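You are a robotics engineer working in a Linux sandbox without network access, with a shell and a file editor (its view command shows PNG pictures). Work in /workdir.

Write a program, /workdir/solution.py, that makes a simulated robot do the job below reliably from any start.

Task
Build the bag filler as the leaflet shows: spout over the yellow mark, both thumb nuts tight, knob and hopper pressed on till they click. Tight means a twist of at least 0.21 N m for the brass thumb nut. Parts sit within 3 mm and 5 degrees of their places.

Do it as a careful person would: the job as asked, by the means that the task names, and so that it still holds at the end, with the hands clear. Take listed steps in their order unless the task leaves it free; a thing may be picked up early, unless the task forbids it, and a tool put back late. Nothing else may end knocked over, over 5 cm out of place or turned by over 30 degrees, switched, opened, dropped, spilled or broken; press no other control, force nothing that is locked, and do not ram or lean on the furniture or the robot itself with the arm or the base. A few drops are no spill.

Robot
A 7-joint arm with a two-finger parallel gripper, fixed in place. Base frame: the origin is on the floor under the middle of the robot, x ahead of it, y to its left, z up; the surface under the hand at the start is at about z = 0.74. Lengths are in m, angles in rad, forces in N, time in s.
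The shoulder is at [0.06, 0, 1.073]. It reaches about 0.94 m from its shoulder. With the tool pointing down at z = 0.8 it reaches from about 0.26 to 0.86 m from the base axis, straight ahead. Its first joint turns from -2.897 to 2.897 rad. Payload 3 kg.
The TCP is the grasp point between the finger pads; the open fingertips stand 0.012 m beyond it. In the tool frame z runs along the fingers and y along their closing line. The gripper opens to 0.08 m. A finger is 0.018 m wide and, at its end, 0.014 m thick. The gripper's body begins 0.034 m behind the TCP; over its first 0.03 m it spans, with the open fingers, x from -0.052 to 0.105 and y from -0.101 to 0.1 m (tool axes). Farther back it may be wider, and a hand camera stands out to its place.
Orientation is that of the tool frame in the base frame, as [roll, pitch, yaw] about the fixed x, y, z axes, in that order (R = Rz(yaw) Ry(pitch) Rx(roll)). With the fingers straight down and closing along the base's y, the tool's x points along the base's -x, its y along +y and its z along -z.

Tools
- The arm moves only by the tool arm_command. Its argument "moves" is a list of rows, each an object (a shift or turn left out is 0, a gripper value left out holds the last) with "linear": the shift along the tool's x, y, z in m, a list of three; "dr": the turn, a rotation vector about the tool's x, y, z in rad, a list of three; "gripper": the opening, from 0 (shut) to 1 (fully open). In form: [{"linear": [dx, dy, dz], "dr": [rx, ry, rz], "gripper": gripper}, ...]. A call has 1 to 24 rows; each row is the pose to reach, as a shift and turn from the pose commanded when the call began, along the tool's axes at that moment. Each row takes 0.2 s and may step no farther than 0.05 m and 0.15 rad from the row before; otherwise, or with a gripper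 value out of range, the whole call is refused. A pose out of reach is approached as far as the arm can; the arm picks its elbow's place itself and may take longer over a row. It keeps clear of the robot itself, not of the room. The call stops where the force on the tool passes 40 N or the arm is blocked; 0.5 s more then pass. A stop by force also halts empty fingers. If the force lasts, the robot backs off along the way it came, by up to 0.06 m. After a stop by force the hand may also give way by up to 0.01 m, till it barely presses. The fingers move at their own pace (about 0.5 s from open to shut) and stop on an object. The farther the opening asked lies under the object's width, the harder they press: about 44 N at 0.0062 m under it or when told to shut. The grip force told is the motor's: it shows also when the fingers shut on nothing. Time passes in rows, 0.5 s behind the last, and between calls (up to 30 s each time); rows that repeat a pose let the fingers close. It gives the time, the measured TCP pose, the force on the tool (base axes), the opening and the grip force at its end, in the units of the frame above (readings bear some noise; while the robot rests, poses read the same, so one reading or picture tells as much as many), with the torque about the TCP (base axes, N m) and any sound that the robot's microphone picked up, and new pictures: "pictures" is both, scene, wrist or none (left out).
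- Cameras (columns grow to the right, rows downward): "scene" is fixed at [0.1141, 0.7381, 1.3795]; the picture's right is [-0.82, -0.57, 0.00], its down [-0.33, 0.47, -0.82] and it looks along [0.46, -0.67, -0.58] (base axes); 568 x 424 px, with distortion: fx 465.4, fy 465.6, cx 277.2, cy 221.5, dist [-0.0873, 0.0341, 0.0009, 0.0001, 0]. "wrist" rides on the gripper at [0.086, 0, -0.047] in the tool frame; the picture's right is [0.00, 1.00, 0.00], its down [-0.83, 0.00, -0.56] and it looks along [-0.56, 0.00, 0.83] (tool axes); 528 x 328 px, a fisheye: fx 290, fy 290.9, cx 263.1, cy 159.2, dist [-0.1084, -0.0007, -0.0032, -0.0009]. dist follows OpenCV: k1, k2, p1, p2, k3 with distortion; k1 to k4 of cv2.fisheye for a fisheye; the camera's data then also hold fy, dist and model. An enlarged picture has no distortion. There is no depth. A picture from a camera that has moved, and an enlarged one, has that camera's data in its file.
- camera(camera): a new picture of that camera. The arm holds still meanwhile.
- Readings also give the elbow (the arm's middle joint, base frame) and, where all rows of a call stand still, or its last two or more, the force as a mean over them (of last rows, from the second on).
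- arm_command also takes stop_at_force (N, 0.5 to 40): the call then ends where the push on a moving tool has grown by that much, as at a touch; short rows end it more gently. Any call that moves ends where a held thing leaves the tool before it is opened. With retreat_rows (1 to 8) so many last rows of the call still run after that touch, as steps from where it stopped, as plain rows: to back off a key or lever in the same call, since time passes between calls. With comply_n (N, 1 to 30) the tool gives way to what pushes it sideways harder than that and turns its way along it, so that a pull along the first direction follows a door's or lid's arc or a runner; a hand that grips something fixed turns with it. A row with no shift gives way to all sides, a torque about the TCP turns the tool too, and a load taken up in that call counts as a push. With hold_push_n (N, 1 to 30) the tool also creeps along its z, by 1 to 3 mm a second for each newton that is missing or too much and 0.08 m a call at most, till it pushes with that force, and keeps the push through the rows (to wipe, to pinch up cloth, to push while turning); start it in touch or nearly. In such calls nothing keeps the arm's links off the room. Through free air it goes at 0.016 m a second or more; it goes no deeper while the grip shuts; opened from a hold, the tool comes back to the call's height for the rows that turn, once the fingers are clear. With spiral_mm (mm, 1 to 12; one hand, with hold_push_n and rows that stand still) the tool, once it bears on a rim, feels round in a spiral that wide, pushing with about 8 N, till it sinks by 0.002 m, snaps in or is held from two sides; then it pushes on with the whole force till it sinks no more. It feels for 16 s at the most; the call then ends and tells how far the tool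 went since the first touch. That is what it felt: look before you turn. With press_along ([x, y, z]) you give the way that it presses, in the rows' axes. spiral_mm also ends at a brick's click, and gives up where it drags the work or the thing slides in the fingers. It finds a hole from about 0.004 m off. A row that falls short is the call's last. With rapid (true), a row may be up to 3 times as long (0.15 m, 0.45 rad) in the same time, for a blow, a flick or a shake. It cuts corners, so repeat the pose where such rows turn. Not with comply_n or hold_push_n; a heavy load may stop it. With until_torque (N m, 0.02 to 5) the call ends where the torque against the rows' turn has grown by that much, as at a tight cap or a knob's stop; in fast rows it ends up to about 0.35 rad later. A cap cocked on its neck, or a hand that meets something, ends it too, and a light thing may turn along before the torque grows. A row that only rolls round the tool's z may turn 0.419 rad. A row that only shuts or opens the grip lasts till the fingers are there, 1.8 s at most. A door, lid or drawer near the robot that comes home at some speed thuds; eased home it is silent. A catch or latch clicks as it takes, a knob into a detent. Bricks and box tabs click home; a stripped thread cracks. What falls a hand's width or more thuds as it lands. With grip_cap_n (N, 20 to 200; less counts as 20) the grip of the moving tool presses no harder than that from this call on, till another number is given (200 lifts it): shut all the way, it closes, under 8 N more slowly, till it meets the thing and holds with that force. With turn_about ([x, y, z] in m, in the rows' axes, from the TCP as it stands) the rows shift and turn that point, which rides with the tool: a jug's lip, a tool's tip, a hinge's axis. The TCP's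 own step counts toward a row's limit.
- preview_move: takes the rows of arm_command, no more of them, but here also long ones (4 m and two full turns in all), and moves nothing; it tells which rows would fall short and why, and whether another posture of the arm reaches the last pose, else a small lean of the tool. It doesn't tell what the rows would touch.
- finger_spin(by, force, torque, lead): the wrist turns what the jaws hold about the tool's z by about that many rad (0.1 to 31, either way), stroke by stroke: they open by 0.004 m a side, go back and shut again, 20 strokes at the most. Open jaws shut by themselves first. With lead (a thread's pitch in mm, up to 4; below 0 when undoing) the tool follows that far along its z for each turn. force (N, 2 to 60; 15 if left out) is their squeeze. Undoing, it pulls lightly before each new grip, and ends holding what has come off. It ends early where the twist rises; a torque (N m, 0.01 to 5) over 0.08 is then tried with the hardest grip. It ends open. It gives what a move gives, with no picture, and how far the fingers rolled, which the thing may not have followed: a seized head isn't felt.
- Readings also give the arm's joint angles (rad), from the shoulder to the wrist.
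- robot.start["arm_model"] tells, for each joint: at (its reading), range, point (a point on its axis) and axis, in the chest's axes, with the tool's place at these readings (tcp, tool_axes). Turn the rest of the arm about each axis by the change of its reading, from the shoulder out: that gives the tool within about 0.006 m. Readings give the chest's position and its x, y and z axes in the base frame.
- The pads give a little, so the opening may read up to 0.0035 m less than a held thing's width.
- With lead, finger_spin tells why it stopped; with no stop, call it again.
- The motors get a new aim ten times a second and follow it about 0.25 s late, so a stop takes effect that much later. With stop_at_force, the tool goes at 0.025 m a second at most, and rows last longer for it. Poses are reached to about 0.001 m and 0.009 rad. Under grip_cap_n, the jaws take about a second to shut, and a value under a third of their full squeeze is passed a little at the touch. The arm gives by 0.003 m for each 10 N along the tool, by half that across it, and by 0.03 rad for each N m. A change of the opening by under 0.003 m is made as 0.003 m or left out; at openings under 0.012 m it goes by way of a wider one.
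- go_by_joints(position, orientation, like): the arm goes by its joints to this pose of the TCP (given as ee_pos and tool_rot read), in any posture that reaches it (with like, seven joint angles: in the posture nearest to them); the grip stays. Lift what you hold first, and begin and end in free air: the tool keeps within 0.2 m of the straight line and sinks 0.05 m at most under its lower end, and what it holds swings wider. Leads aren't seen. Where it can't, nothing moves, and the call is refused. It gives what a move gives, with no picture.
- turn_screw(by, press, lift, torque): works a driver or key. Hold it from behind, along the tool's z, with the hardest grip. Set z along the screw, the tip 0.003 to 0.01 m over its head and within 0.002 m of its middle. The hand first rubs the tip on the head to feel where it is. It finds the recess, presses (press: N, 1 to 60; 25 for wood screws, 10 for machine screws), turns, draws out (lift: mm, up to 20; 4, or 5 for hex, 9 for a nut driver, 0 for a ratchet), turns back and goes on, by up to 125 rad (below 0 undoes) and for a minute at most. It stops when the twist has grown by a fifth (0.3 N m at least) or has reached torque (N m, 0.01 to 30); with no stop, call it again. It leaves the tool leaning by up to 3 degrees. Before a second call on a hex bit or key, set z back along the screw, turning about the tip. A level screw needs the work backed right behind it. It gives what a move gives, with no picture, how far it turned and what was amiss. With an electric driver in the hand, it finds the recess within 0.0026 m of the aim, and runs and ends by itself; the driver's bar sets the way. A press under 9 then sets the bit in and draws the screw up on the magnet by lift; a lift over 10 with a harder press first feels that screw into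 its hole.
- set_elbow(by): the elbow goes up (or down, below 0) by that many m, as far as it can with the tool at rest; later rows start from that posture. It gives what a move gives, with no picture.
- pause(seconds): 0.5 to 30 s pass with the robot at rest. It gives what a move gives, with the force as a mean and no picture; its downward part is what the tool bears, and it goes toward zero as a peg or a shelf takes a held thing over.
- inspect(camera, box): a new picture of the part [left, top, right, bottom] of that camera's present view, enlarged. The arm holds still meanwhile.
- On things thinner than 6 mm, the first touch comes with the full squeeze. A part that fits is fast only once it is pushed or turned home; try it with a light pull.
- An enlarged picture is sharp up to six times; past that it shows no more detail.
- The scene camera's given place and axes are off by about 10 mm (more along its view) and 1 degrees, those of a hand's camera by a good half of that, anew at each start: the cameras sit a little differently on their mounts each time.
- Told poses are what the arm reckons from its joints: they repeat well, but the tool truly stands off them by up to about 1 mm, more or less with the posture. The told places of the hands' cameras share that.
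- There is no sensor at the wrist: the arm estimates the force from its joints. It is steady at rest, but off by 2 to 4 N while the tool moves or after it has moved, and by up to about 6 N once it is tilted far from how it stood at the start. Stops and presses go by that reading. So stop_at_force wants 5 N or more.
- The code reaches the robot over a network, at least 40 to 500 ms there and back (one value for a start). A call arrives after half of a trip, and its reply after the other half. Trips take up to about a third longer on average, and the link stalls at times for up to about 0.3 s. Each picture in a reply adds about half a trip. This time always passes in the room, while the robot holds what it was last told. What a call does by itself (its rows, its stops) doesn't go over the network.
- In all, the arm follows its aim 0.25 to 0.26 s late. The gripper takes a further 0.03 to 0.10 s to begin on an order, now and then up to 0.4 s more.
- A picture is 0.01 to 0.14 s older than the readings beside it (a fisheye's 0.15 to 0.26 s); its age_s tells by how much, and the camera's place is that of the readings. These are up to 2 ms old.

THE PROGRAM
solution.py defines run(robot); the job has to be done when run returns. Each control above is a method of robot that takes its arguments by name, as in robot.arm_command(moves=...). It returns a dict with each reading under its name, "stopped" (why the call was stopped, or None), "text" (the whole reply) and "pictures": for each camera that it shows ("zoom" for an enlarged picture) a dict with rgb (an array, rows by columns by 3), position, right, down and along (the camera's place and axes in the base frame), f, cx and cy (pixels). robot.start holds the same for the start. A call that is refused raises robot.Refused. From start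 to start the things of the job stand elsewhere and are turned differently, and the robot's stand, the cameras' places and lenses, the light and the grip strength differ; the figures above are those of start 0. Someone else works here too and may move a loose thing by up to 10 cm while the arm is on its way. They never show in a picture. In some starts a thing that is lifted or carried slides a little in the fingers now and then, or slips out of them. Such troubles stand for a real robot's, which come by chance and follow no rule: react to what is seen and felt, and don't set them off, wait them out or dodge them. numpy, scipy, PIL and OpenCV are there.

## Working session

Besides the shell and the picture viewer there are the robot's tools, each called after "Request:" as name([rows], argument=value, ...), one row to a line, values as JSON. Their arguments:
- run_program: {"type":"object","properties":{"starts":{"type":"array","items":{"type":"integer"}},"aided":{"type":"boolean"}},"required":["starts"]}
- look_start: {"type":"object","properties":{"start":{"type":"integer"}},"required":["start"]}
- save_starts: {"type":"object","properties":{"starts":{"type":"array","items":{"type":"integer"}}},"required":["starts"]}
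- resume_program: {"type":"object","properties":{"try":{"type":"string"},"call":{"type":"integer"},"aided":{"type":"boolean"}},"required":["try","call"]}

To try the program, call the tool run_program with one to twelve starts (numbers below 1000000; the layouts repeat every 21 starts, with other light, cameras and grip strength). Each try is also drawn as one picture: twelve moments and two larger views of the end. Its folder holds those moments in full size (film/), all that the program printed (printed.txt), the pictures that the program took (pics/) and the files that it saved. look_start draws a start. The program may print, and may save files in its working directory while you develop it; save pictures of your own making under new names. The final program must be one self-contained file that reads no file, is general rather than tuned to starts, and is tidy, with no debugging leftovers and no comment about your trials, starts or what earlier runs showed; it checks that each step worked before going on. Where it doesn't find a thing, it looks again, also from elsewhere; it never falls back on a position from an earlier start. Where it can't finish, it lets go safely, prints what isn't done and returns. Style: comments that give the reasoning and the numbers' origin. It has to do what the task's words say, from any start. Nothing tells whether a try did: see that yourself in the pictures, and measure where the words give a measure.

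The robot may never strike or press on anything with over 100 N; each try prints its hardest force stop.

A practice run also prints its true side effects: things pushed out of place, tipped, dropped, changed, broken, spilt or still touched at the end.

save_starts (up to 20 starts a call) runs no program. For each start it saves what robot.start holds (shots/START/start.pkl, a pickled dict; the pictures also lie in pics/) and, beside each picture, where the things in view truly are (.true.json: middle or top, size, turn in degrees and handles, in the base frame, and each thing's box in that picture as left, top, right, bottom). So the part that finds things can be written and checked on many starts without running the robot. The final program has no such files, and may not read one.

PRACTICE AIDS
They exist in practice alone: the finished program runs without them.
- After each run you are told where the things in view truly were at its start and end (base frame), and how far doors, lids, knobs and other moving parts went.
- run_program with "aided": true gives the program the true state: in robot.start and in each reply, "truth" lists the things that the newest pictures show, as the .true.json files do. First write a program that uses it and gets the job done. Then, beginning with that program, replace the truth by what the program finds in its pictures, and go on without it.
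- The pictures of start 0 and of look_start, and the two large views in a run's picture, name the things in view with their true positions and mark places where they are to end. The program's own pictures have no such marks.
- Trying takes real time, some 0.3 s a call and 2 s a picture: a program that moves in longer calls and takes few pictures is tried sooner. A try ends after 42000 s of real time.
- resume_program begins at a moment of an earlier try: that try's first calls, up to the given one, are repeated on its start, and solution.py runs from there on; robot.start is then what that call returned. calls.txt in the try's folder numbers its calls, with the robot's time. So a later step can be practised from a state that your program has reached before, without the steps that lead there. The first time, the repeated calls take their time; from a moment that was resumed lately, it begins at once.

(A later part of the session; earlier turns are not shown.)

View /workdir/pics/scenes0.png

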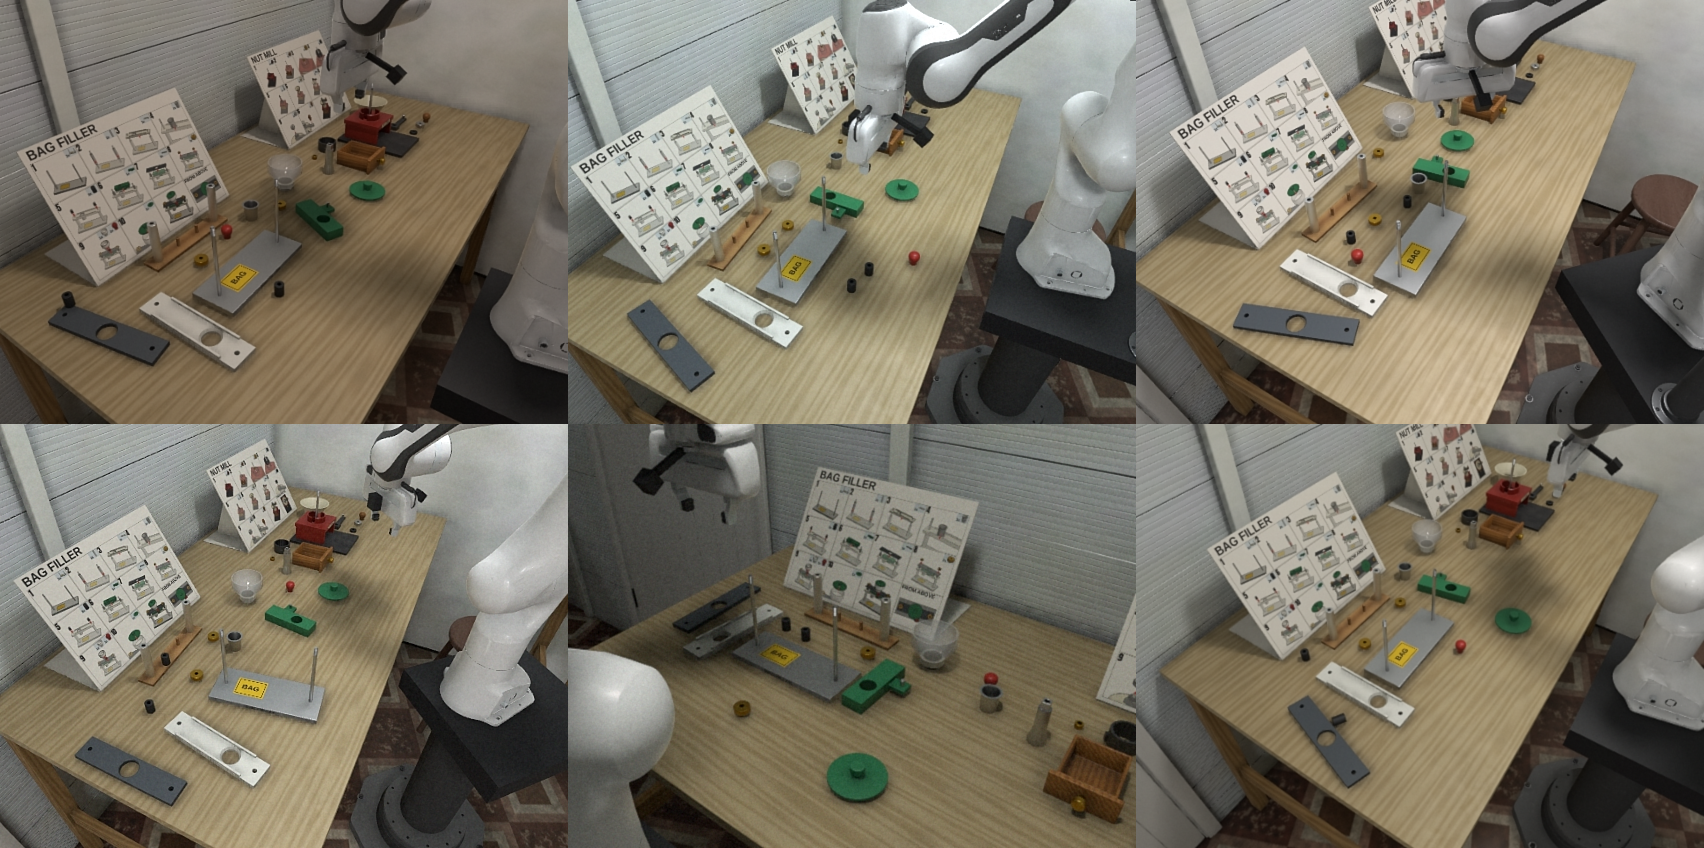

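```bash
cd /workdir; cat > ana.py <<'E'
import json,pickle,glob,numpy as np
ab={'brass thumb nut':'nut','filler base':'BASE','green hopper lid':'lid','green portion slide':'slide','grey top plate':'top','hopper':'hop','long sleeve':'L','short sleeve':'S','red slide knob':'knob','steel spout':'spout','white slide bed':'bed'}
for s in range(9,20):
    d=pickle.load(open(f'shots/{s}/start.pkl','rb'))
    th={}
    a=json.load(open(f'shots/{s}/pics/000_scene.true.json'))['things']
    b=json.load(open(f'shots/{s}/pics/000_wrist.true.json'))['things']
    for t in a+b: th[(t['name'],tuple(t['centre']))]=t
    print('---',s,d['ee_pos'],np.round(d['pictures']['scene']['position'],2),d['chest position'])
    print('; '.join(f"{ab[t['name']]} {t['centre'][0]:.2f},{t['centre'][1]:.2f}"+(f" y{t['yaw']:.0f}" if ab[t['name']] in('BASE','bed','top','slide') else '')+(f" TILT{t['tilt']}" if t['tilt'] else '')+(f" Z{t['foot_top_z'][0]}" if t['foot_top_z'][0]!=0.74 and ab[t['name']]!='L' else '')+f" r{np.hypot(t['centre'][0]-.06,t['centre'][1]):.2f}" for k,t in sorted(th.items()) if t['name'] in ab))
E
python3 ana.py
```

```text
--- 9 [0.4012, 0.0877, 1.0712] [0.26 0.76 1.45] [-0.0001, 0.0, 1.0729]
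nut 0.47,0.10 r0.42; nut 0.53,-0.01 r0.47; BASE 0.64,0.15 y-87 r0.60; lid 0.53,-0.23 r0.52; slide 0.65,-0.05 y0 r0.59; top 0.62,0.47 y17 r0.73; hop 0.78,-0.10 r0.72; L 0.81,0.07 r0.75; L 0.81,0.24 r0.79; knob 0.73,0.18 r0.69; S 0.73,0.04 r0.67; S 0.75,0.27 r0.74; spout 0.79,-0.00 r0.73; bed 0.69,0.35 y0 r0.72
--- 10 [0.5108, 0.0575, 1.0442] [0.23 0.73 1.54] [-0.0001, -0.0001, 1.073]
nut 0.67,0.13 r0.62; nut 0.70,0.28 r0.70; BASE 0.57,0.20 y-90 r0.55; lid 0.49,-0.18 r0.47; slide 0.53,-0.03 y3 r0.47; top 0.70,0.52 y-4 r0.82; hop 0.79,-0.12 r0.74; L 0.76,0.07 r0.70; L 0.76,0.25 r0.74; knob 0.68,-0.15 r0.64; S 0.47,0.14 r0.44; S 0.76,0.47 TILT90 Z0.736 r0.84; spout 0.66,0.03 r0.60; bed 0.58,0.43 y0 r0.68
--- 11 [0.492, 0.0038, 1.09] [-0.12  0.56  1.63] [-0.0, 0.0001, 1.0731]
nut 0.36,0.52 r0.60; nut 0.47,0.12 r0.43; BASE 0.35,0.35 y-45 r0.45; lid 0.70,0.17 r0.66; slide 0.59,0.34 y52 r0.63; top 0.22,0.65 y55 r0.67; hop 0.81,0.34 r0.82; L 0.53,0.64 r0.79; L 0.64,0.49 r0.75; knob 0.47,0.71 r0.82; S 0.38,0.46 r0.56; S 0.43,0.58 r0.69; spout 0.53,0.46 r0.66; bed 0.34,0.62 y50 r0.68
--- 12 [0.4781, 0.0864, 1.0846] [0.21 0.76 1.69] [-0.0001, -0.0001, 1.0728]
nut 0.68,0.34 r0.71; nut 0.70,0.44 r0.77; BASE 0.57,0.30 y-90 r0.60; lid 0.42,0.05 r0.36; slide 0.61,0.11 y180 r0.57; top 0.58,0.61 y6 r0.81; hop 0.85,0.02 r0.79; L 0.76,0.28 r0.75; L 0.78,0.46 r0.85; knob 0.46,0.24 r0.46; S 0.66,0.64 Z0.75 r0.87; S 0.76,0.42 Z0.748 r0.82; spout 0.63,-0.01 r0.57; bed 0.50,0.50 y12 r0.66
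--- 13 [0.4006, 0.0055, 1.0752] [-0.31  0.71  1.55] [0.0, 0.0001, 1.0729]
nut 0.37,0.72 r0.78; nut 0.41,0.39 r0.53; BASE 0.28,0.41 y41 r0.47; lid 0.54,0.33 r0.58; slide 0.34,0.27 y73 r0.38; top 0.19,0.77 y47 r0.78; hop 0.63,0.47 r0.74; L 0.45,0.68 r0.78; L 0.54,0.53 r0.71; knob 0.32,0.69 r0.73; S 0.18,0.85 r0.86; S 0.32,0.78 r0.82; spout 0.74,0.44 r0.81; bed 0.18,0.53 y50 r0.55
--- 14 [0.3725, 0.3464, 1.0294] [-0.15  0.65  1.55] [-0.0001, 0.0, 1.0731]
nut 0.35,0.42 r0.51; nut 0.41,0.67 r0.76; BASE 0.40,0.56 y-44 r0.65; lid 0.66,0.26 r0.65; slide 0.44,0.31 y-15 r0.49; top 0.21,0.76 y46 r0.77; hop 0.76,0.48 r0.85; L 0.45,0.74 r0.83; L 0.58,0.62 r0.82; knob 0.51,0.57 r0.73; S 0.17,0.76 Z0.75 r0.77; S 0.66,0.52 r0.79; spout 0.58,0.47 r0.70; bed 0.31,0.74 y49 r0.78
--- 15 [0.5152, 0.218, 0.9879] [-0.36  0.63  1.53] [0.0, -0.0001, 1.0729]
nut 0.34,0.65 r0.71; nut 0.54,0.38 r0.61; BASE 0.23,0.54 y116 r0.56; lid 0.41,0.28 r0.45; slide 0.44,0.46 y42 r0.60; top 0.10,0.80 y57 r0.80; hop 0.62,0.57 r0.80; L 0.39,0.76 r0.83; L 0.52,0.63 r0.78; knob 0.39,0.60 r0.68; S 0.25,0.72 r0.75; S 0.46,0.60 r0.72; spout 0.64,0.45 r0.74; bed 0.20,0.77 y45 r0.78
--- 16 [0.3831, 0.322, 1.0391] [-0.38  0.57  1.47] [0.0, 0.0001, 1.073]
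nut 0.27,0.68 r0.71; nut 0.43,0.61 r0.72; BASE 0.24,0.47 y-122 r0.51; lid 0.44,0.27 r0.46; slide 0.40,0.42 y39 r0.54; top 0.20,0.83 y47 r0.84; hop 0.59,0.47 r0.71; L 0.41,0.75 r0.83; L 0.54,0.62 r0.78; knob 0.34,0.71 r0.76; S 0.48,0.59 r0.73; S 0.51,0.38 r0.59; spout 0.50,0.53 r0.68; bed 0.25,0.75 y-131 r0.78
--- 17 [0.3493, 0.4371, 1.0841] [ 0.23 -0.56  1.38] [-0.0001, 0.0001, 1.073]
nut 0.48,-0.04 r0.42; nut 0.64,0.14 r0.59; BASE 0.46,0.27 y21 r0.48; lid 0.64,-0.13 r0.60; slide 0.52,-0.20 y-72 r0.50; top 0.57,0.54 y-5 r0.74; hop 0.86,-0.09 r0.81; L 0.73,0.15 r0.69; L 0.74,0.33 r0.75; knob 0.58,0.10 r0.53; S 0.70,0.10 r0.64; S 0.73,-0.01 r0.67; spout 0.58,0.00 r0.52; bed 0.59,0.43 y-3 r0.69
--- 18 [0.5294, 0.0263, 1.0802] [0.31 0.85 1.53] [-0.0001, -0.0001, 1.0729]
nut 0.65,0.28 r0.65; nut 0.79,0.42 r0.84; BASE 0.54,0.27 y-94 r0.55; lid 0.70,-0.08 r0.64; slide 0.57,0.05 y-3 r0.51; top 0.57,0.56 y8 r0.76; hop 0.86,-0.05 r0.80; L 0.77,0.18 r0.73; L 0.78,0.36 r0.80; knob 0.69,0.04 r0.64; S 0.69,0.20 r0.66; S 0.76,0.10 r0.70; spout 0.70,0.10 r0.65; bed 0.62,0.47 y3 r0.73
--- 19 [0.4564, -0.1627, 1.0365] [0.29 0.53 1.63] [0.0002, 0.0001, 1.073]
nut 0.68,0.16 r0.63; nut 0.70,0.07 r0.64; BASE 0.56,0.11 y-103 r0.51; lid 0.55,-0.28 r0.57; slide 0.60,-0.14 y-145 r0.56; top 0.70,0.43 y-9 r0.77; hop 0.75,-0.12 r0.70; L 0.76,0.01 r0.70; L 0.76,0.20 r0.73; knob 0.65,-0.24 r0.64; S 0.75,-0.04 r0.69; S 0.79,0.29 r0.79; spout 0.68,-0.02 r0.62; bed 0.60,0.31 y-10 r0.62
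```

View /workdir/pics/scenes6.png

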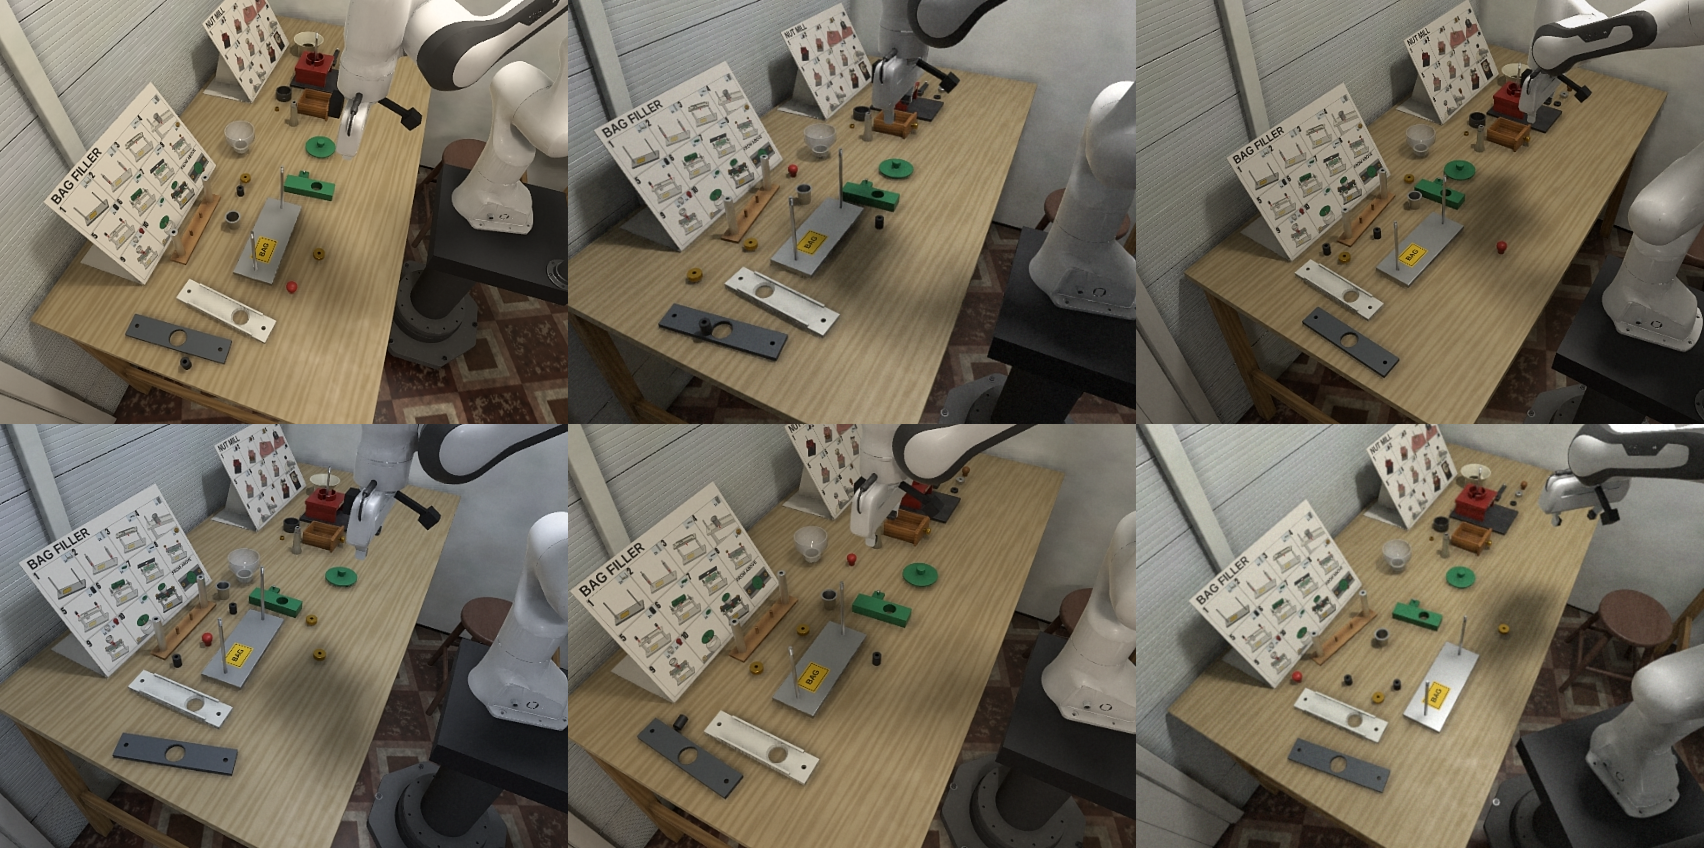

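View /workdir/pics/scenes12.png

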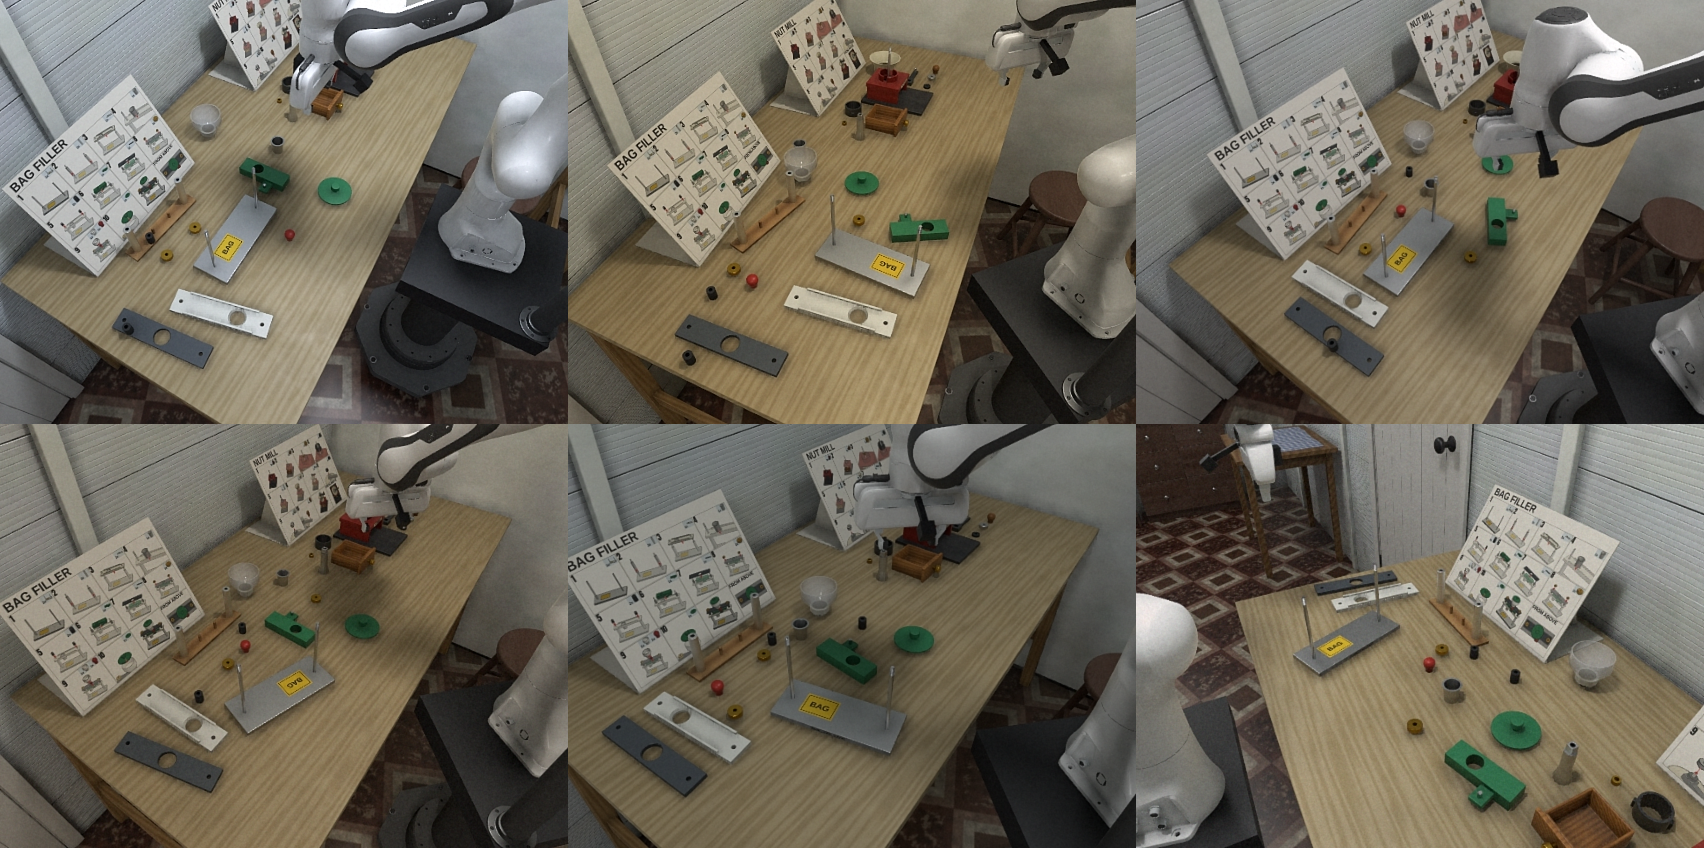

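```bash
cd /workdir; cat > solution.py <<'E'
import numpy as np
from scipy.spatial.transform import Rotation as Ro
def run(robot):
    R=Ro.from_euler('y',-0.35)*Ro.from_euler('xyz',[np.pi,0,np.pi])
    r=robot.go_by_joints(position=[0.70,0.16,1.0],orientation=list(R.as_euler('xyz')))
    print(r['text'])
    r=robot.camera(camera='wrist')
    print(r['text'])
    for y in (20,100,180):
        for x in (120,200,280,360):
            r=robot.inspect(camera='wrist',box=[x-20,y-10,x+100,y+80])
E
```

```text
(no output)
```

Request:
run_program(starts=[0])

```text
start 0: the program ran to its end; ended at 3 s after 14 calls; force stops 0; side effects: none; picture: runs/003_start0/film.png
truly, at the start (base frame, m): filler base middle [0.579, 0.159, 0.827], turned -89.0 degrees; long sleeve middle [0.76, 0.245, 0.795], turned 90.0 degrees; short sleeve middle [0.801, 0.44, 0.764], turned 34.0 degrees; long sleeve middle [0.76, 0.065, 0.795], turned 90.0 degrees; short sleeve middle [0.492, 0.182, 0.753], turned 154.0 degrees; white slide bed middle [0.565, 0.345, 0.748], turned -2.0 degrees; steel spout middle [0.698, 0.0, 0.76], turned 95.0 degrees; green portion slide middle [0.543, -0.084, 0.756], turned -27.0 degrees; grey top plate middle [0.69, 0.442, 0.745], turned 11.0 degrees; green hopper lid middle [0.514, -0.261, 0.756], turned -48.0 degrees; brass thumb nut middle [0.682, 0.197, 0.748], turned -133.0 degrees; brass thumb nut middle [0.662, -0.072, 0.748], turned -15.0 degrees; red slide knob middle [0.696, 0.093, 0.756], turned 82.0 degrees; hopper middle [0.709, -0.165, 0.779], turned -175.0 degrees; grinding cone middle [0.655, -0.305, 0.783], turned -90.0 degrees; wooden mill drawer middle [0.596, -0.405, 0.762], turned -90.0 degrees
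truly, at the end (base frame, m): filler base middle [0.579, 0.159, 0.827], turned -89.0 degrees; long sleeve middle [0.76, 0.245, 0.795], turned 90.0 degrees; short sleeve middle [0.801, 0.44, 0.764], turned 34.0 degrees; long sleeve middle [0.76, 0.065, 0.795], turned 90.0 degrees; short sleeve middle [0.492, 0.182, 0.753], turned 154.0 degrees; white slide bed middle [0.565, 0.345, 0.748], turned -2.0 degrees; steel spout middle [0.698, 0.0, 0.76], turned 95.0 degrees; green portion slide middle [0.543, -0.084, 0.756], turned -27.0 degrees; grey top plate middle [0.69, 0.442, 0.745], turned 11.0 degrees; green hopper lid middle [0.514, -0.261, 0.756], turned -48.0 degrees; brass thumb nut middle [0.682, 0.197, 0.748], turned -133.0 degrees; brass thumb nut middle [0.662, -0.072, 0.748], turned -15.0 degrees; red slide knob middle [0.696, 0.093, 0.756], turned 82.0 degrees; hopper middle [0.709, -0.165, 0.779], turned -175.0 degrees; peg board middle [0.76, 0.155, 0.755], turned -90.0 degrees; leaflet middle [0.902, 0.162, 0.873], turned -90.0 degrees
clock: 1.6
ee_pos: [0.7001, 0.1604, 1.0003]
tool_rot: [-3.137, 0.351, 3.141]
force: [0.7, 0.3, 0.8]
ft_torque: [-0.19, 0.08, -0.08]
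width: 0.08
gripper_force: 0.0
joint angles: [0.457, 0.278, -0.211, 2.014, -0.077, 0.518, 0.325]
elbow: [0.215, 0.0571, 1.355]
chest position: [-0.0001, 0.0003, 1.0728]
chest axes: [[1.0, 0.0003, 0.0], [-0.0003, 1.0, 0.0], [0.0, 0.0, 1.0]]
taken
```

```bash
cd /workdir; ls runs/003_start0/pics | head -40; cat > mont.py <<'E'
import sys
from PIL import Image
def mont(files,out,cols=3,scale=1.0):
    ims=[Image.open(f).convert('RGB') for f in files]
    w=max(i.width for i in ims);h=max(i.height for i in ims)
    rows=(len(ims)+cols-1)//cols
    M=Image.new('RGB',(w*cols,h*rows))
    for i,im in enumerate(ims): M.paste(im,(w*(i%cols),h*(i//cols)))
    if scale!=1: M=M.resize((int(M.width*scale),int(M.height*scale)),Image.LANCZOS)
    M.save(out)
if __name__=='__main__':
    mont(sys.argv[4:],sys.argv[1],int(sys.argv[2]),float(sys.argv[3]))
E
python3 mont.py pics/m.png 4 1 runs/003_start0/pics/*zoom.png
```

```text
000_scene.json
000_scene.png
000_wrist.json
000_wrist.png
002_wrist.json
002_wrist.png
003_zoom.json
003_zoom.png
004_zoom.json
004_zoom.png
005_zoom.json
005_zoom.png
006_zoom.json
006_zoom.png
007_zoom.json
007_zoom.png
008_zoom.json
008_zoom.png
009_zoom.json
009_zoom.png
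010_zoom.json
010_zoom.png
011_zoom.json
011_zoom.png
012_zoom.json
012_zoom.png
013_zoom.json
013_zoom.png
014_zoom.json
014_zoom.png
```

View /workdir/pics/m.png

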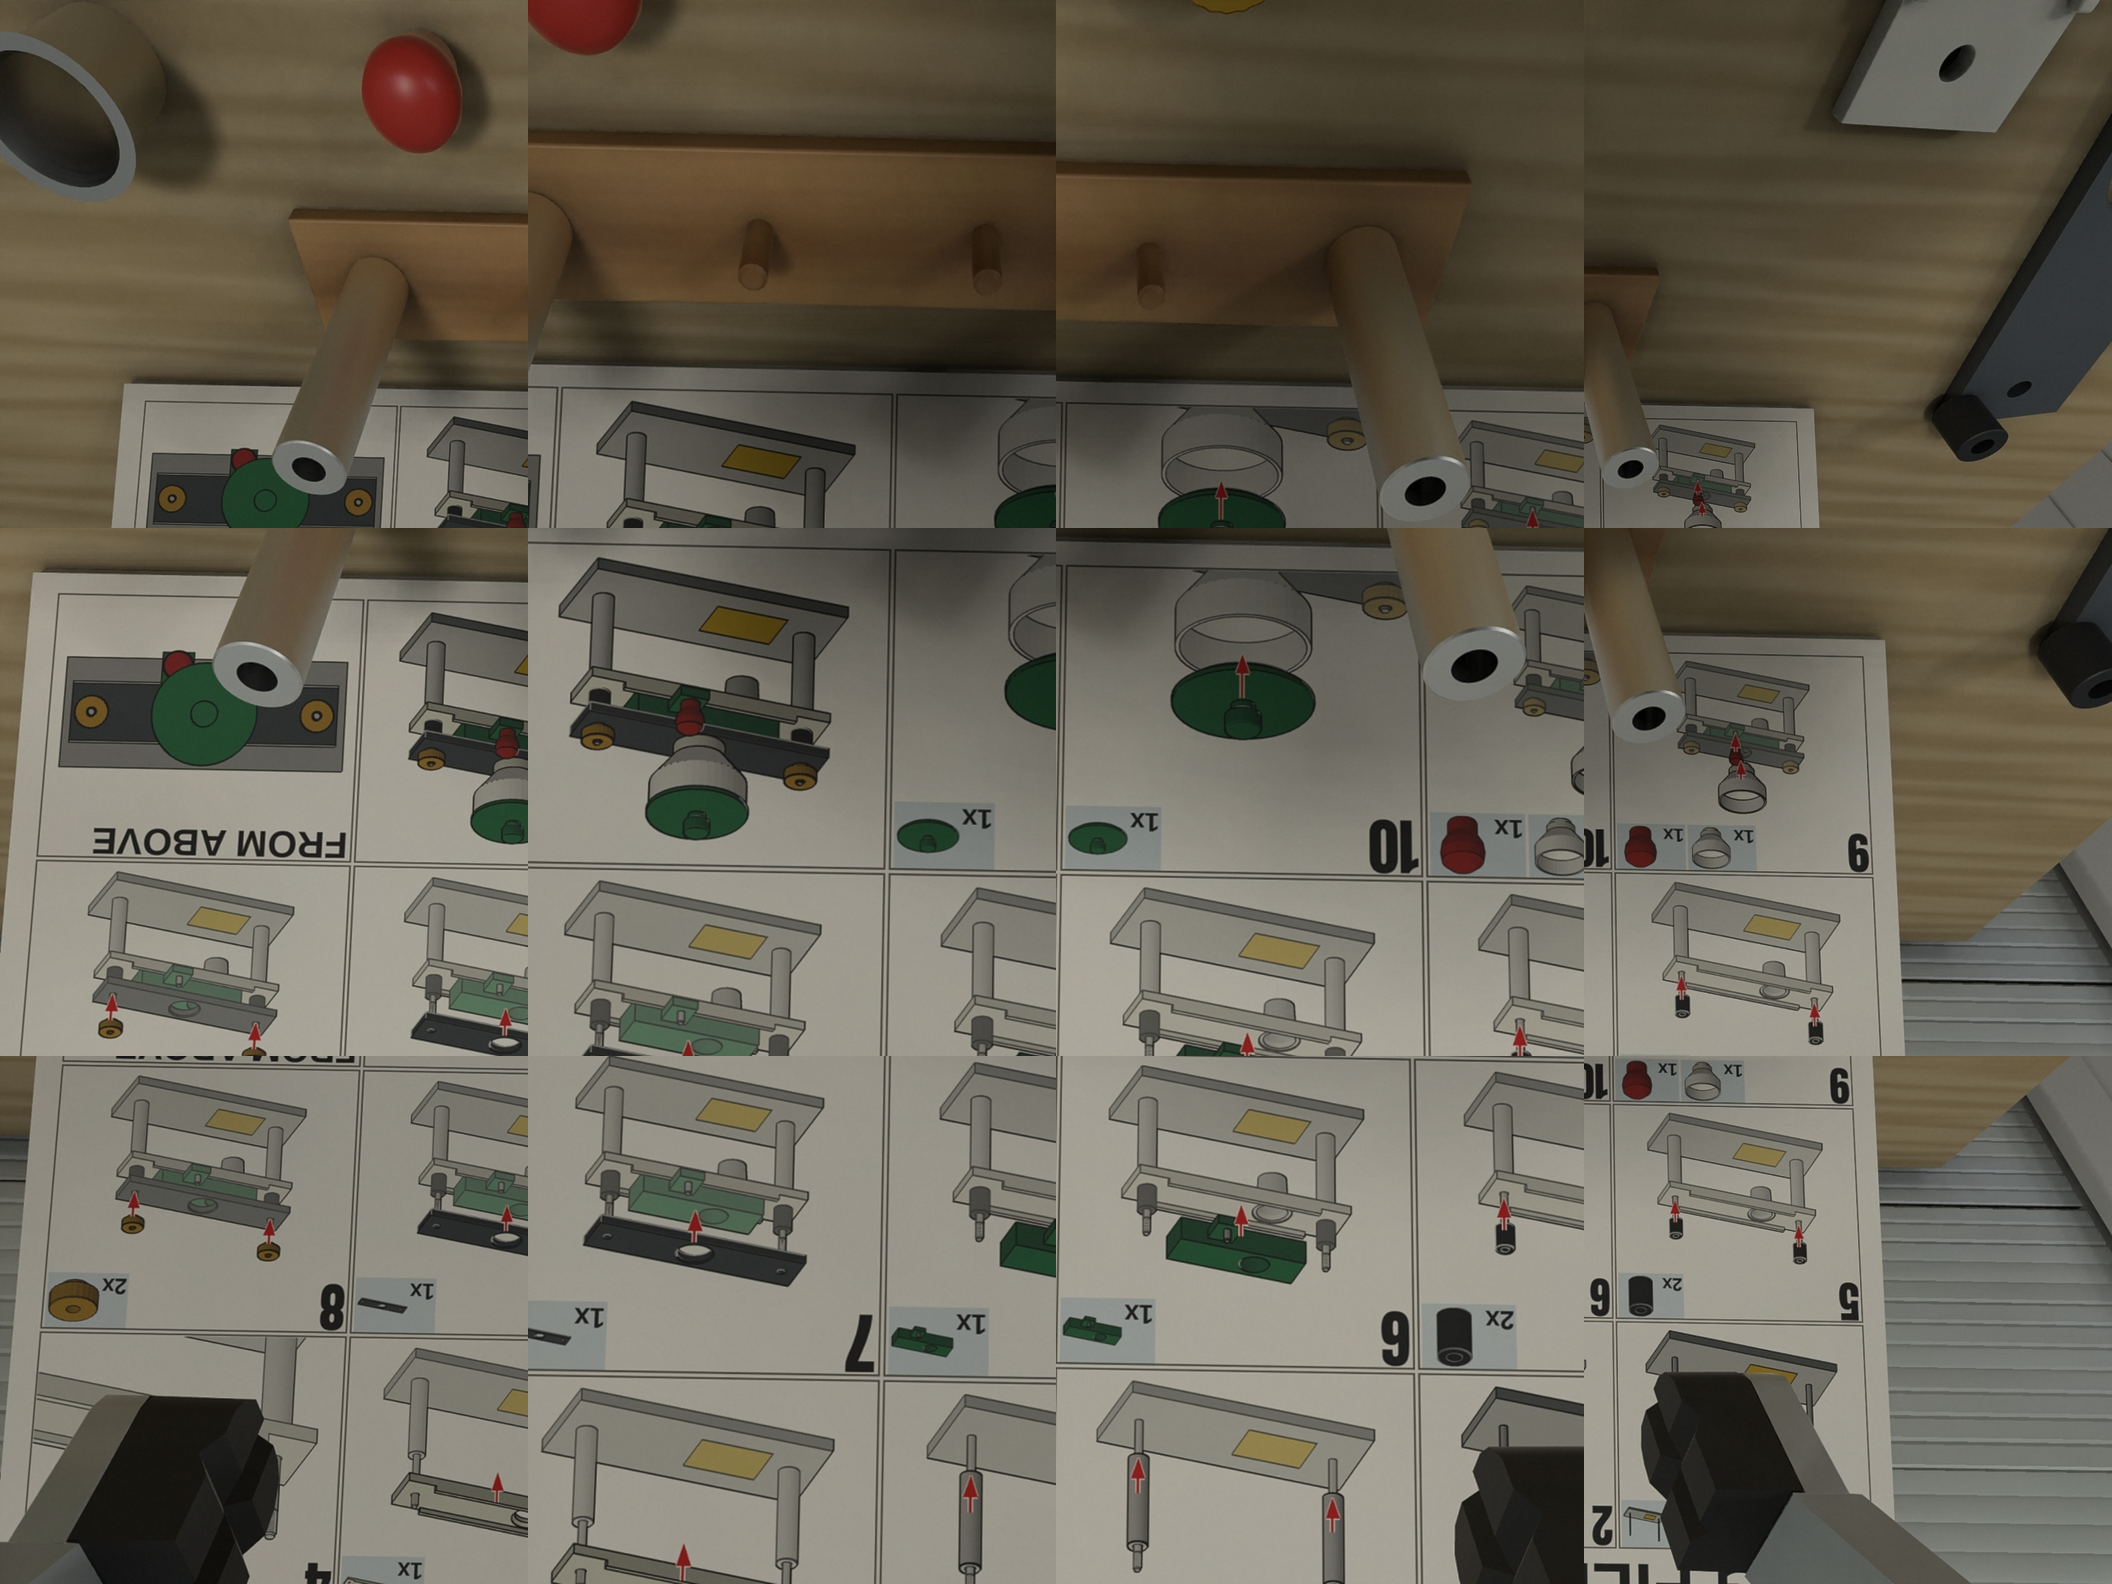

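```bash
cd /workdir; cat > solution.py <<'E'
import numpy as np, cv2
from scipy.spatial.transform import Rotation as Ro
def proj(p,P):
    d=np.array(P)-p['position']; v=np.array([d@p['right'],d@p['down'],d@p['along']])
    u,_=cv2.fisheye.projectPoints(v.reshape(1,1,3),np.zeros(3),np.zeros(3),np.array([[p['f'],0,p['cx']],[0,p['fy'],p['cy']],[0,0,1.]]),np.array(p['dist'],float))
    return u.ravel()
def run(robot):
    R=Ro.from_euler('y',-0.6)*Ro.from_euler('xyz',[np.pi,0,np.pi])
    for y,z in ((0.03,0.98),(0.12,0.98),(0.21,1.0),(0.28,1.0),(0.05,1.08),(0.2,1.08)):
        r=robot.go_by_joints(position=[0.74,y,z],orientation=list(R.as_euler('xyz')))
        r=robot.camera(camera='wrist')
        r=robot.inspect(camera='wrist',box=[263-110,0,263+110,220])
        if y<0.13 and z<1:
            for yy in (0,60,120):
                r=robot.inspect(camera='wrist',box=[263-50,yy,263+50,yy+100])
E
```

```text
(no output)
```

Request:
run_program(starts=[0])

```text
start 0: the program ran to its end; ended at 11 s after 24 calls; force stops 0; side effects: none; picture: runs/004_start0/film.png
truly, at the start (base frame, m): filler base middle [0.579, 0.159, 0.827], turned -89.0 degrees; long sleeve middle [0.76, 0.245, 0.795], turned 90.0 degrees; short sleeve middle [0.801, 0.44, 0.764], turned 34.0 degrees; long sleeve middle [0.76, 0.065, 0.795], turned 90.0 degrees; short sleeve middle [0.492, 0.182, 0.753], turned 154.0 degrees; white slide bed middle [0.565, 0.345, 0.748], turned -2.0 degrees; steel spout middle [0.698, 0.0, 0.76], turned 95.0 degrees; green portion slide middle [0.543, -0.084, 0.756], turned -27.0 degrees; grey top plate middle [0.69, 0.442, 0.745], turned 11.0 degrees; green hopper lid middle [0.514, -0.261, 0.756], turned -48.0 degrees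; brass thumb nut middle [0.682, 0.197, 0.748], turned -133.0 degrees; brass thumb nut middle [0.662, -0.072, 0.748], turned -15.0 degrees; red slide knob middle [0.696, 0.093, 0.756], turned 82.0 degrees; hopper middle [0.709, -0.165, 0.779], turned -175.0 degrees; grinding cone middle [0.655, -0.305, 0.783], turned -90.0 degrees; wooden mill drawer middle [0.596, -0.405, 0.762], turned -90.0 degrees
truly, at the end (base frame, m): filler base middle [0.579, 0.159, 0.827], turned -89.0 degrees; long sleeve middle [0.76, 0.245, 0.795], turned 90.0 degrees; short sleeve middle [0.801, 0.44, 0.764], turned 34.0 degrees; long sleeve middle [0.76, 0.065, 0.795], turned 90.0 degrees; short sleeve middle [0.492, 0.182, 0.753], turned 154.0 degrees; white slide bed middle [0.565, 0.345, 0.748], turned -2.0 degrees; steel spout middle [0.698, 0.0, 0.76], turned 95.0 degrees; green portion slide middle [0.543, -0.084, 0.756], turned -27.0 degrees; grey top plate middle [0.69, 0.442, 0.745], turned 11.0 degrees; green hopper lid middle [0.514, -0.261, 0.756], turned -48.0 degrees; brass thumb nut middle [0.682, 0.197, 0.748], turned -133.0 degrees; brass thumb nut middle [0.662, -0.072, 0.748], turned -15.0 degrees; red slide knob middle [0.696, 0.093, 0.756], turned 82.0 degrees; hopper middle [0.709, -0.165, 0.779], turned -175.0 degrees; leaflet middle [0.902, 0.162, 0.873], turned -90.0 degrees; peg board middle [0.76, 0.155, 0.755], turned -90.0 degrees
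```

```bash
cd /workdir; python3 mont.py pics/m.png 4 1 runs/004_start0/pics/*zoom.png; python3 -c "
from PIL import Image
Image.open('pics/m.png').rotate(180).save('pics/m.png')"
```

```text
(no output)
```

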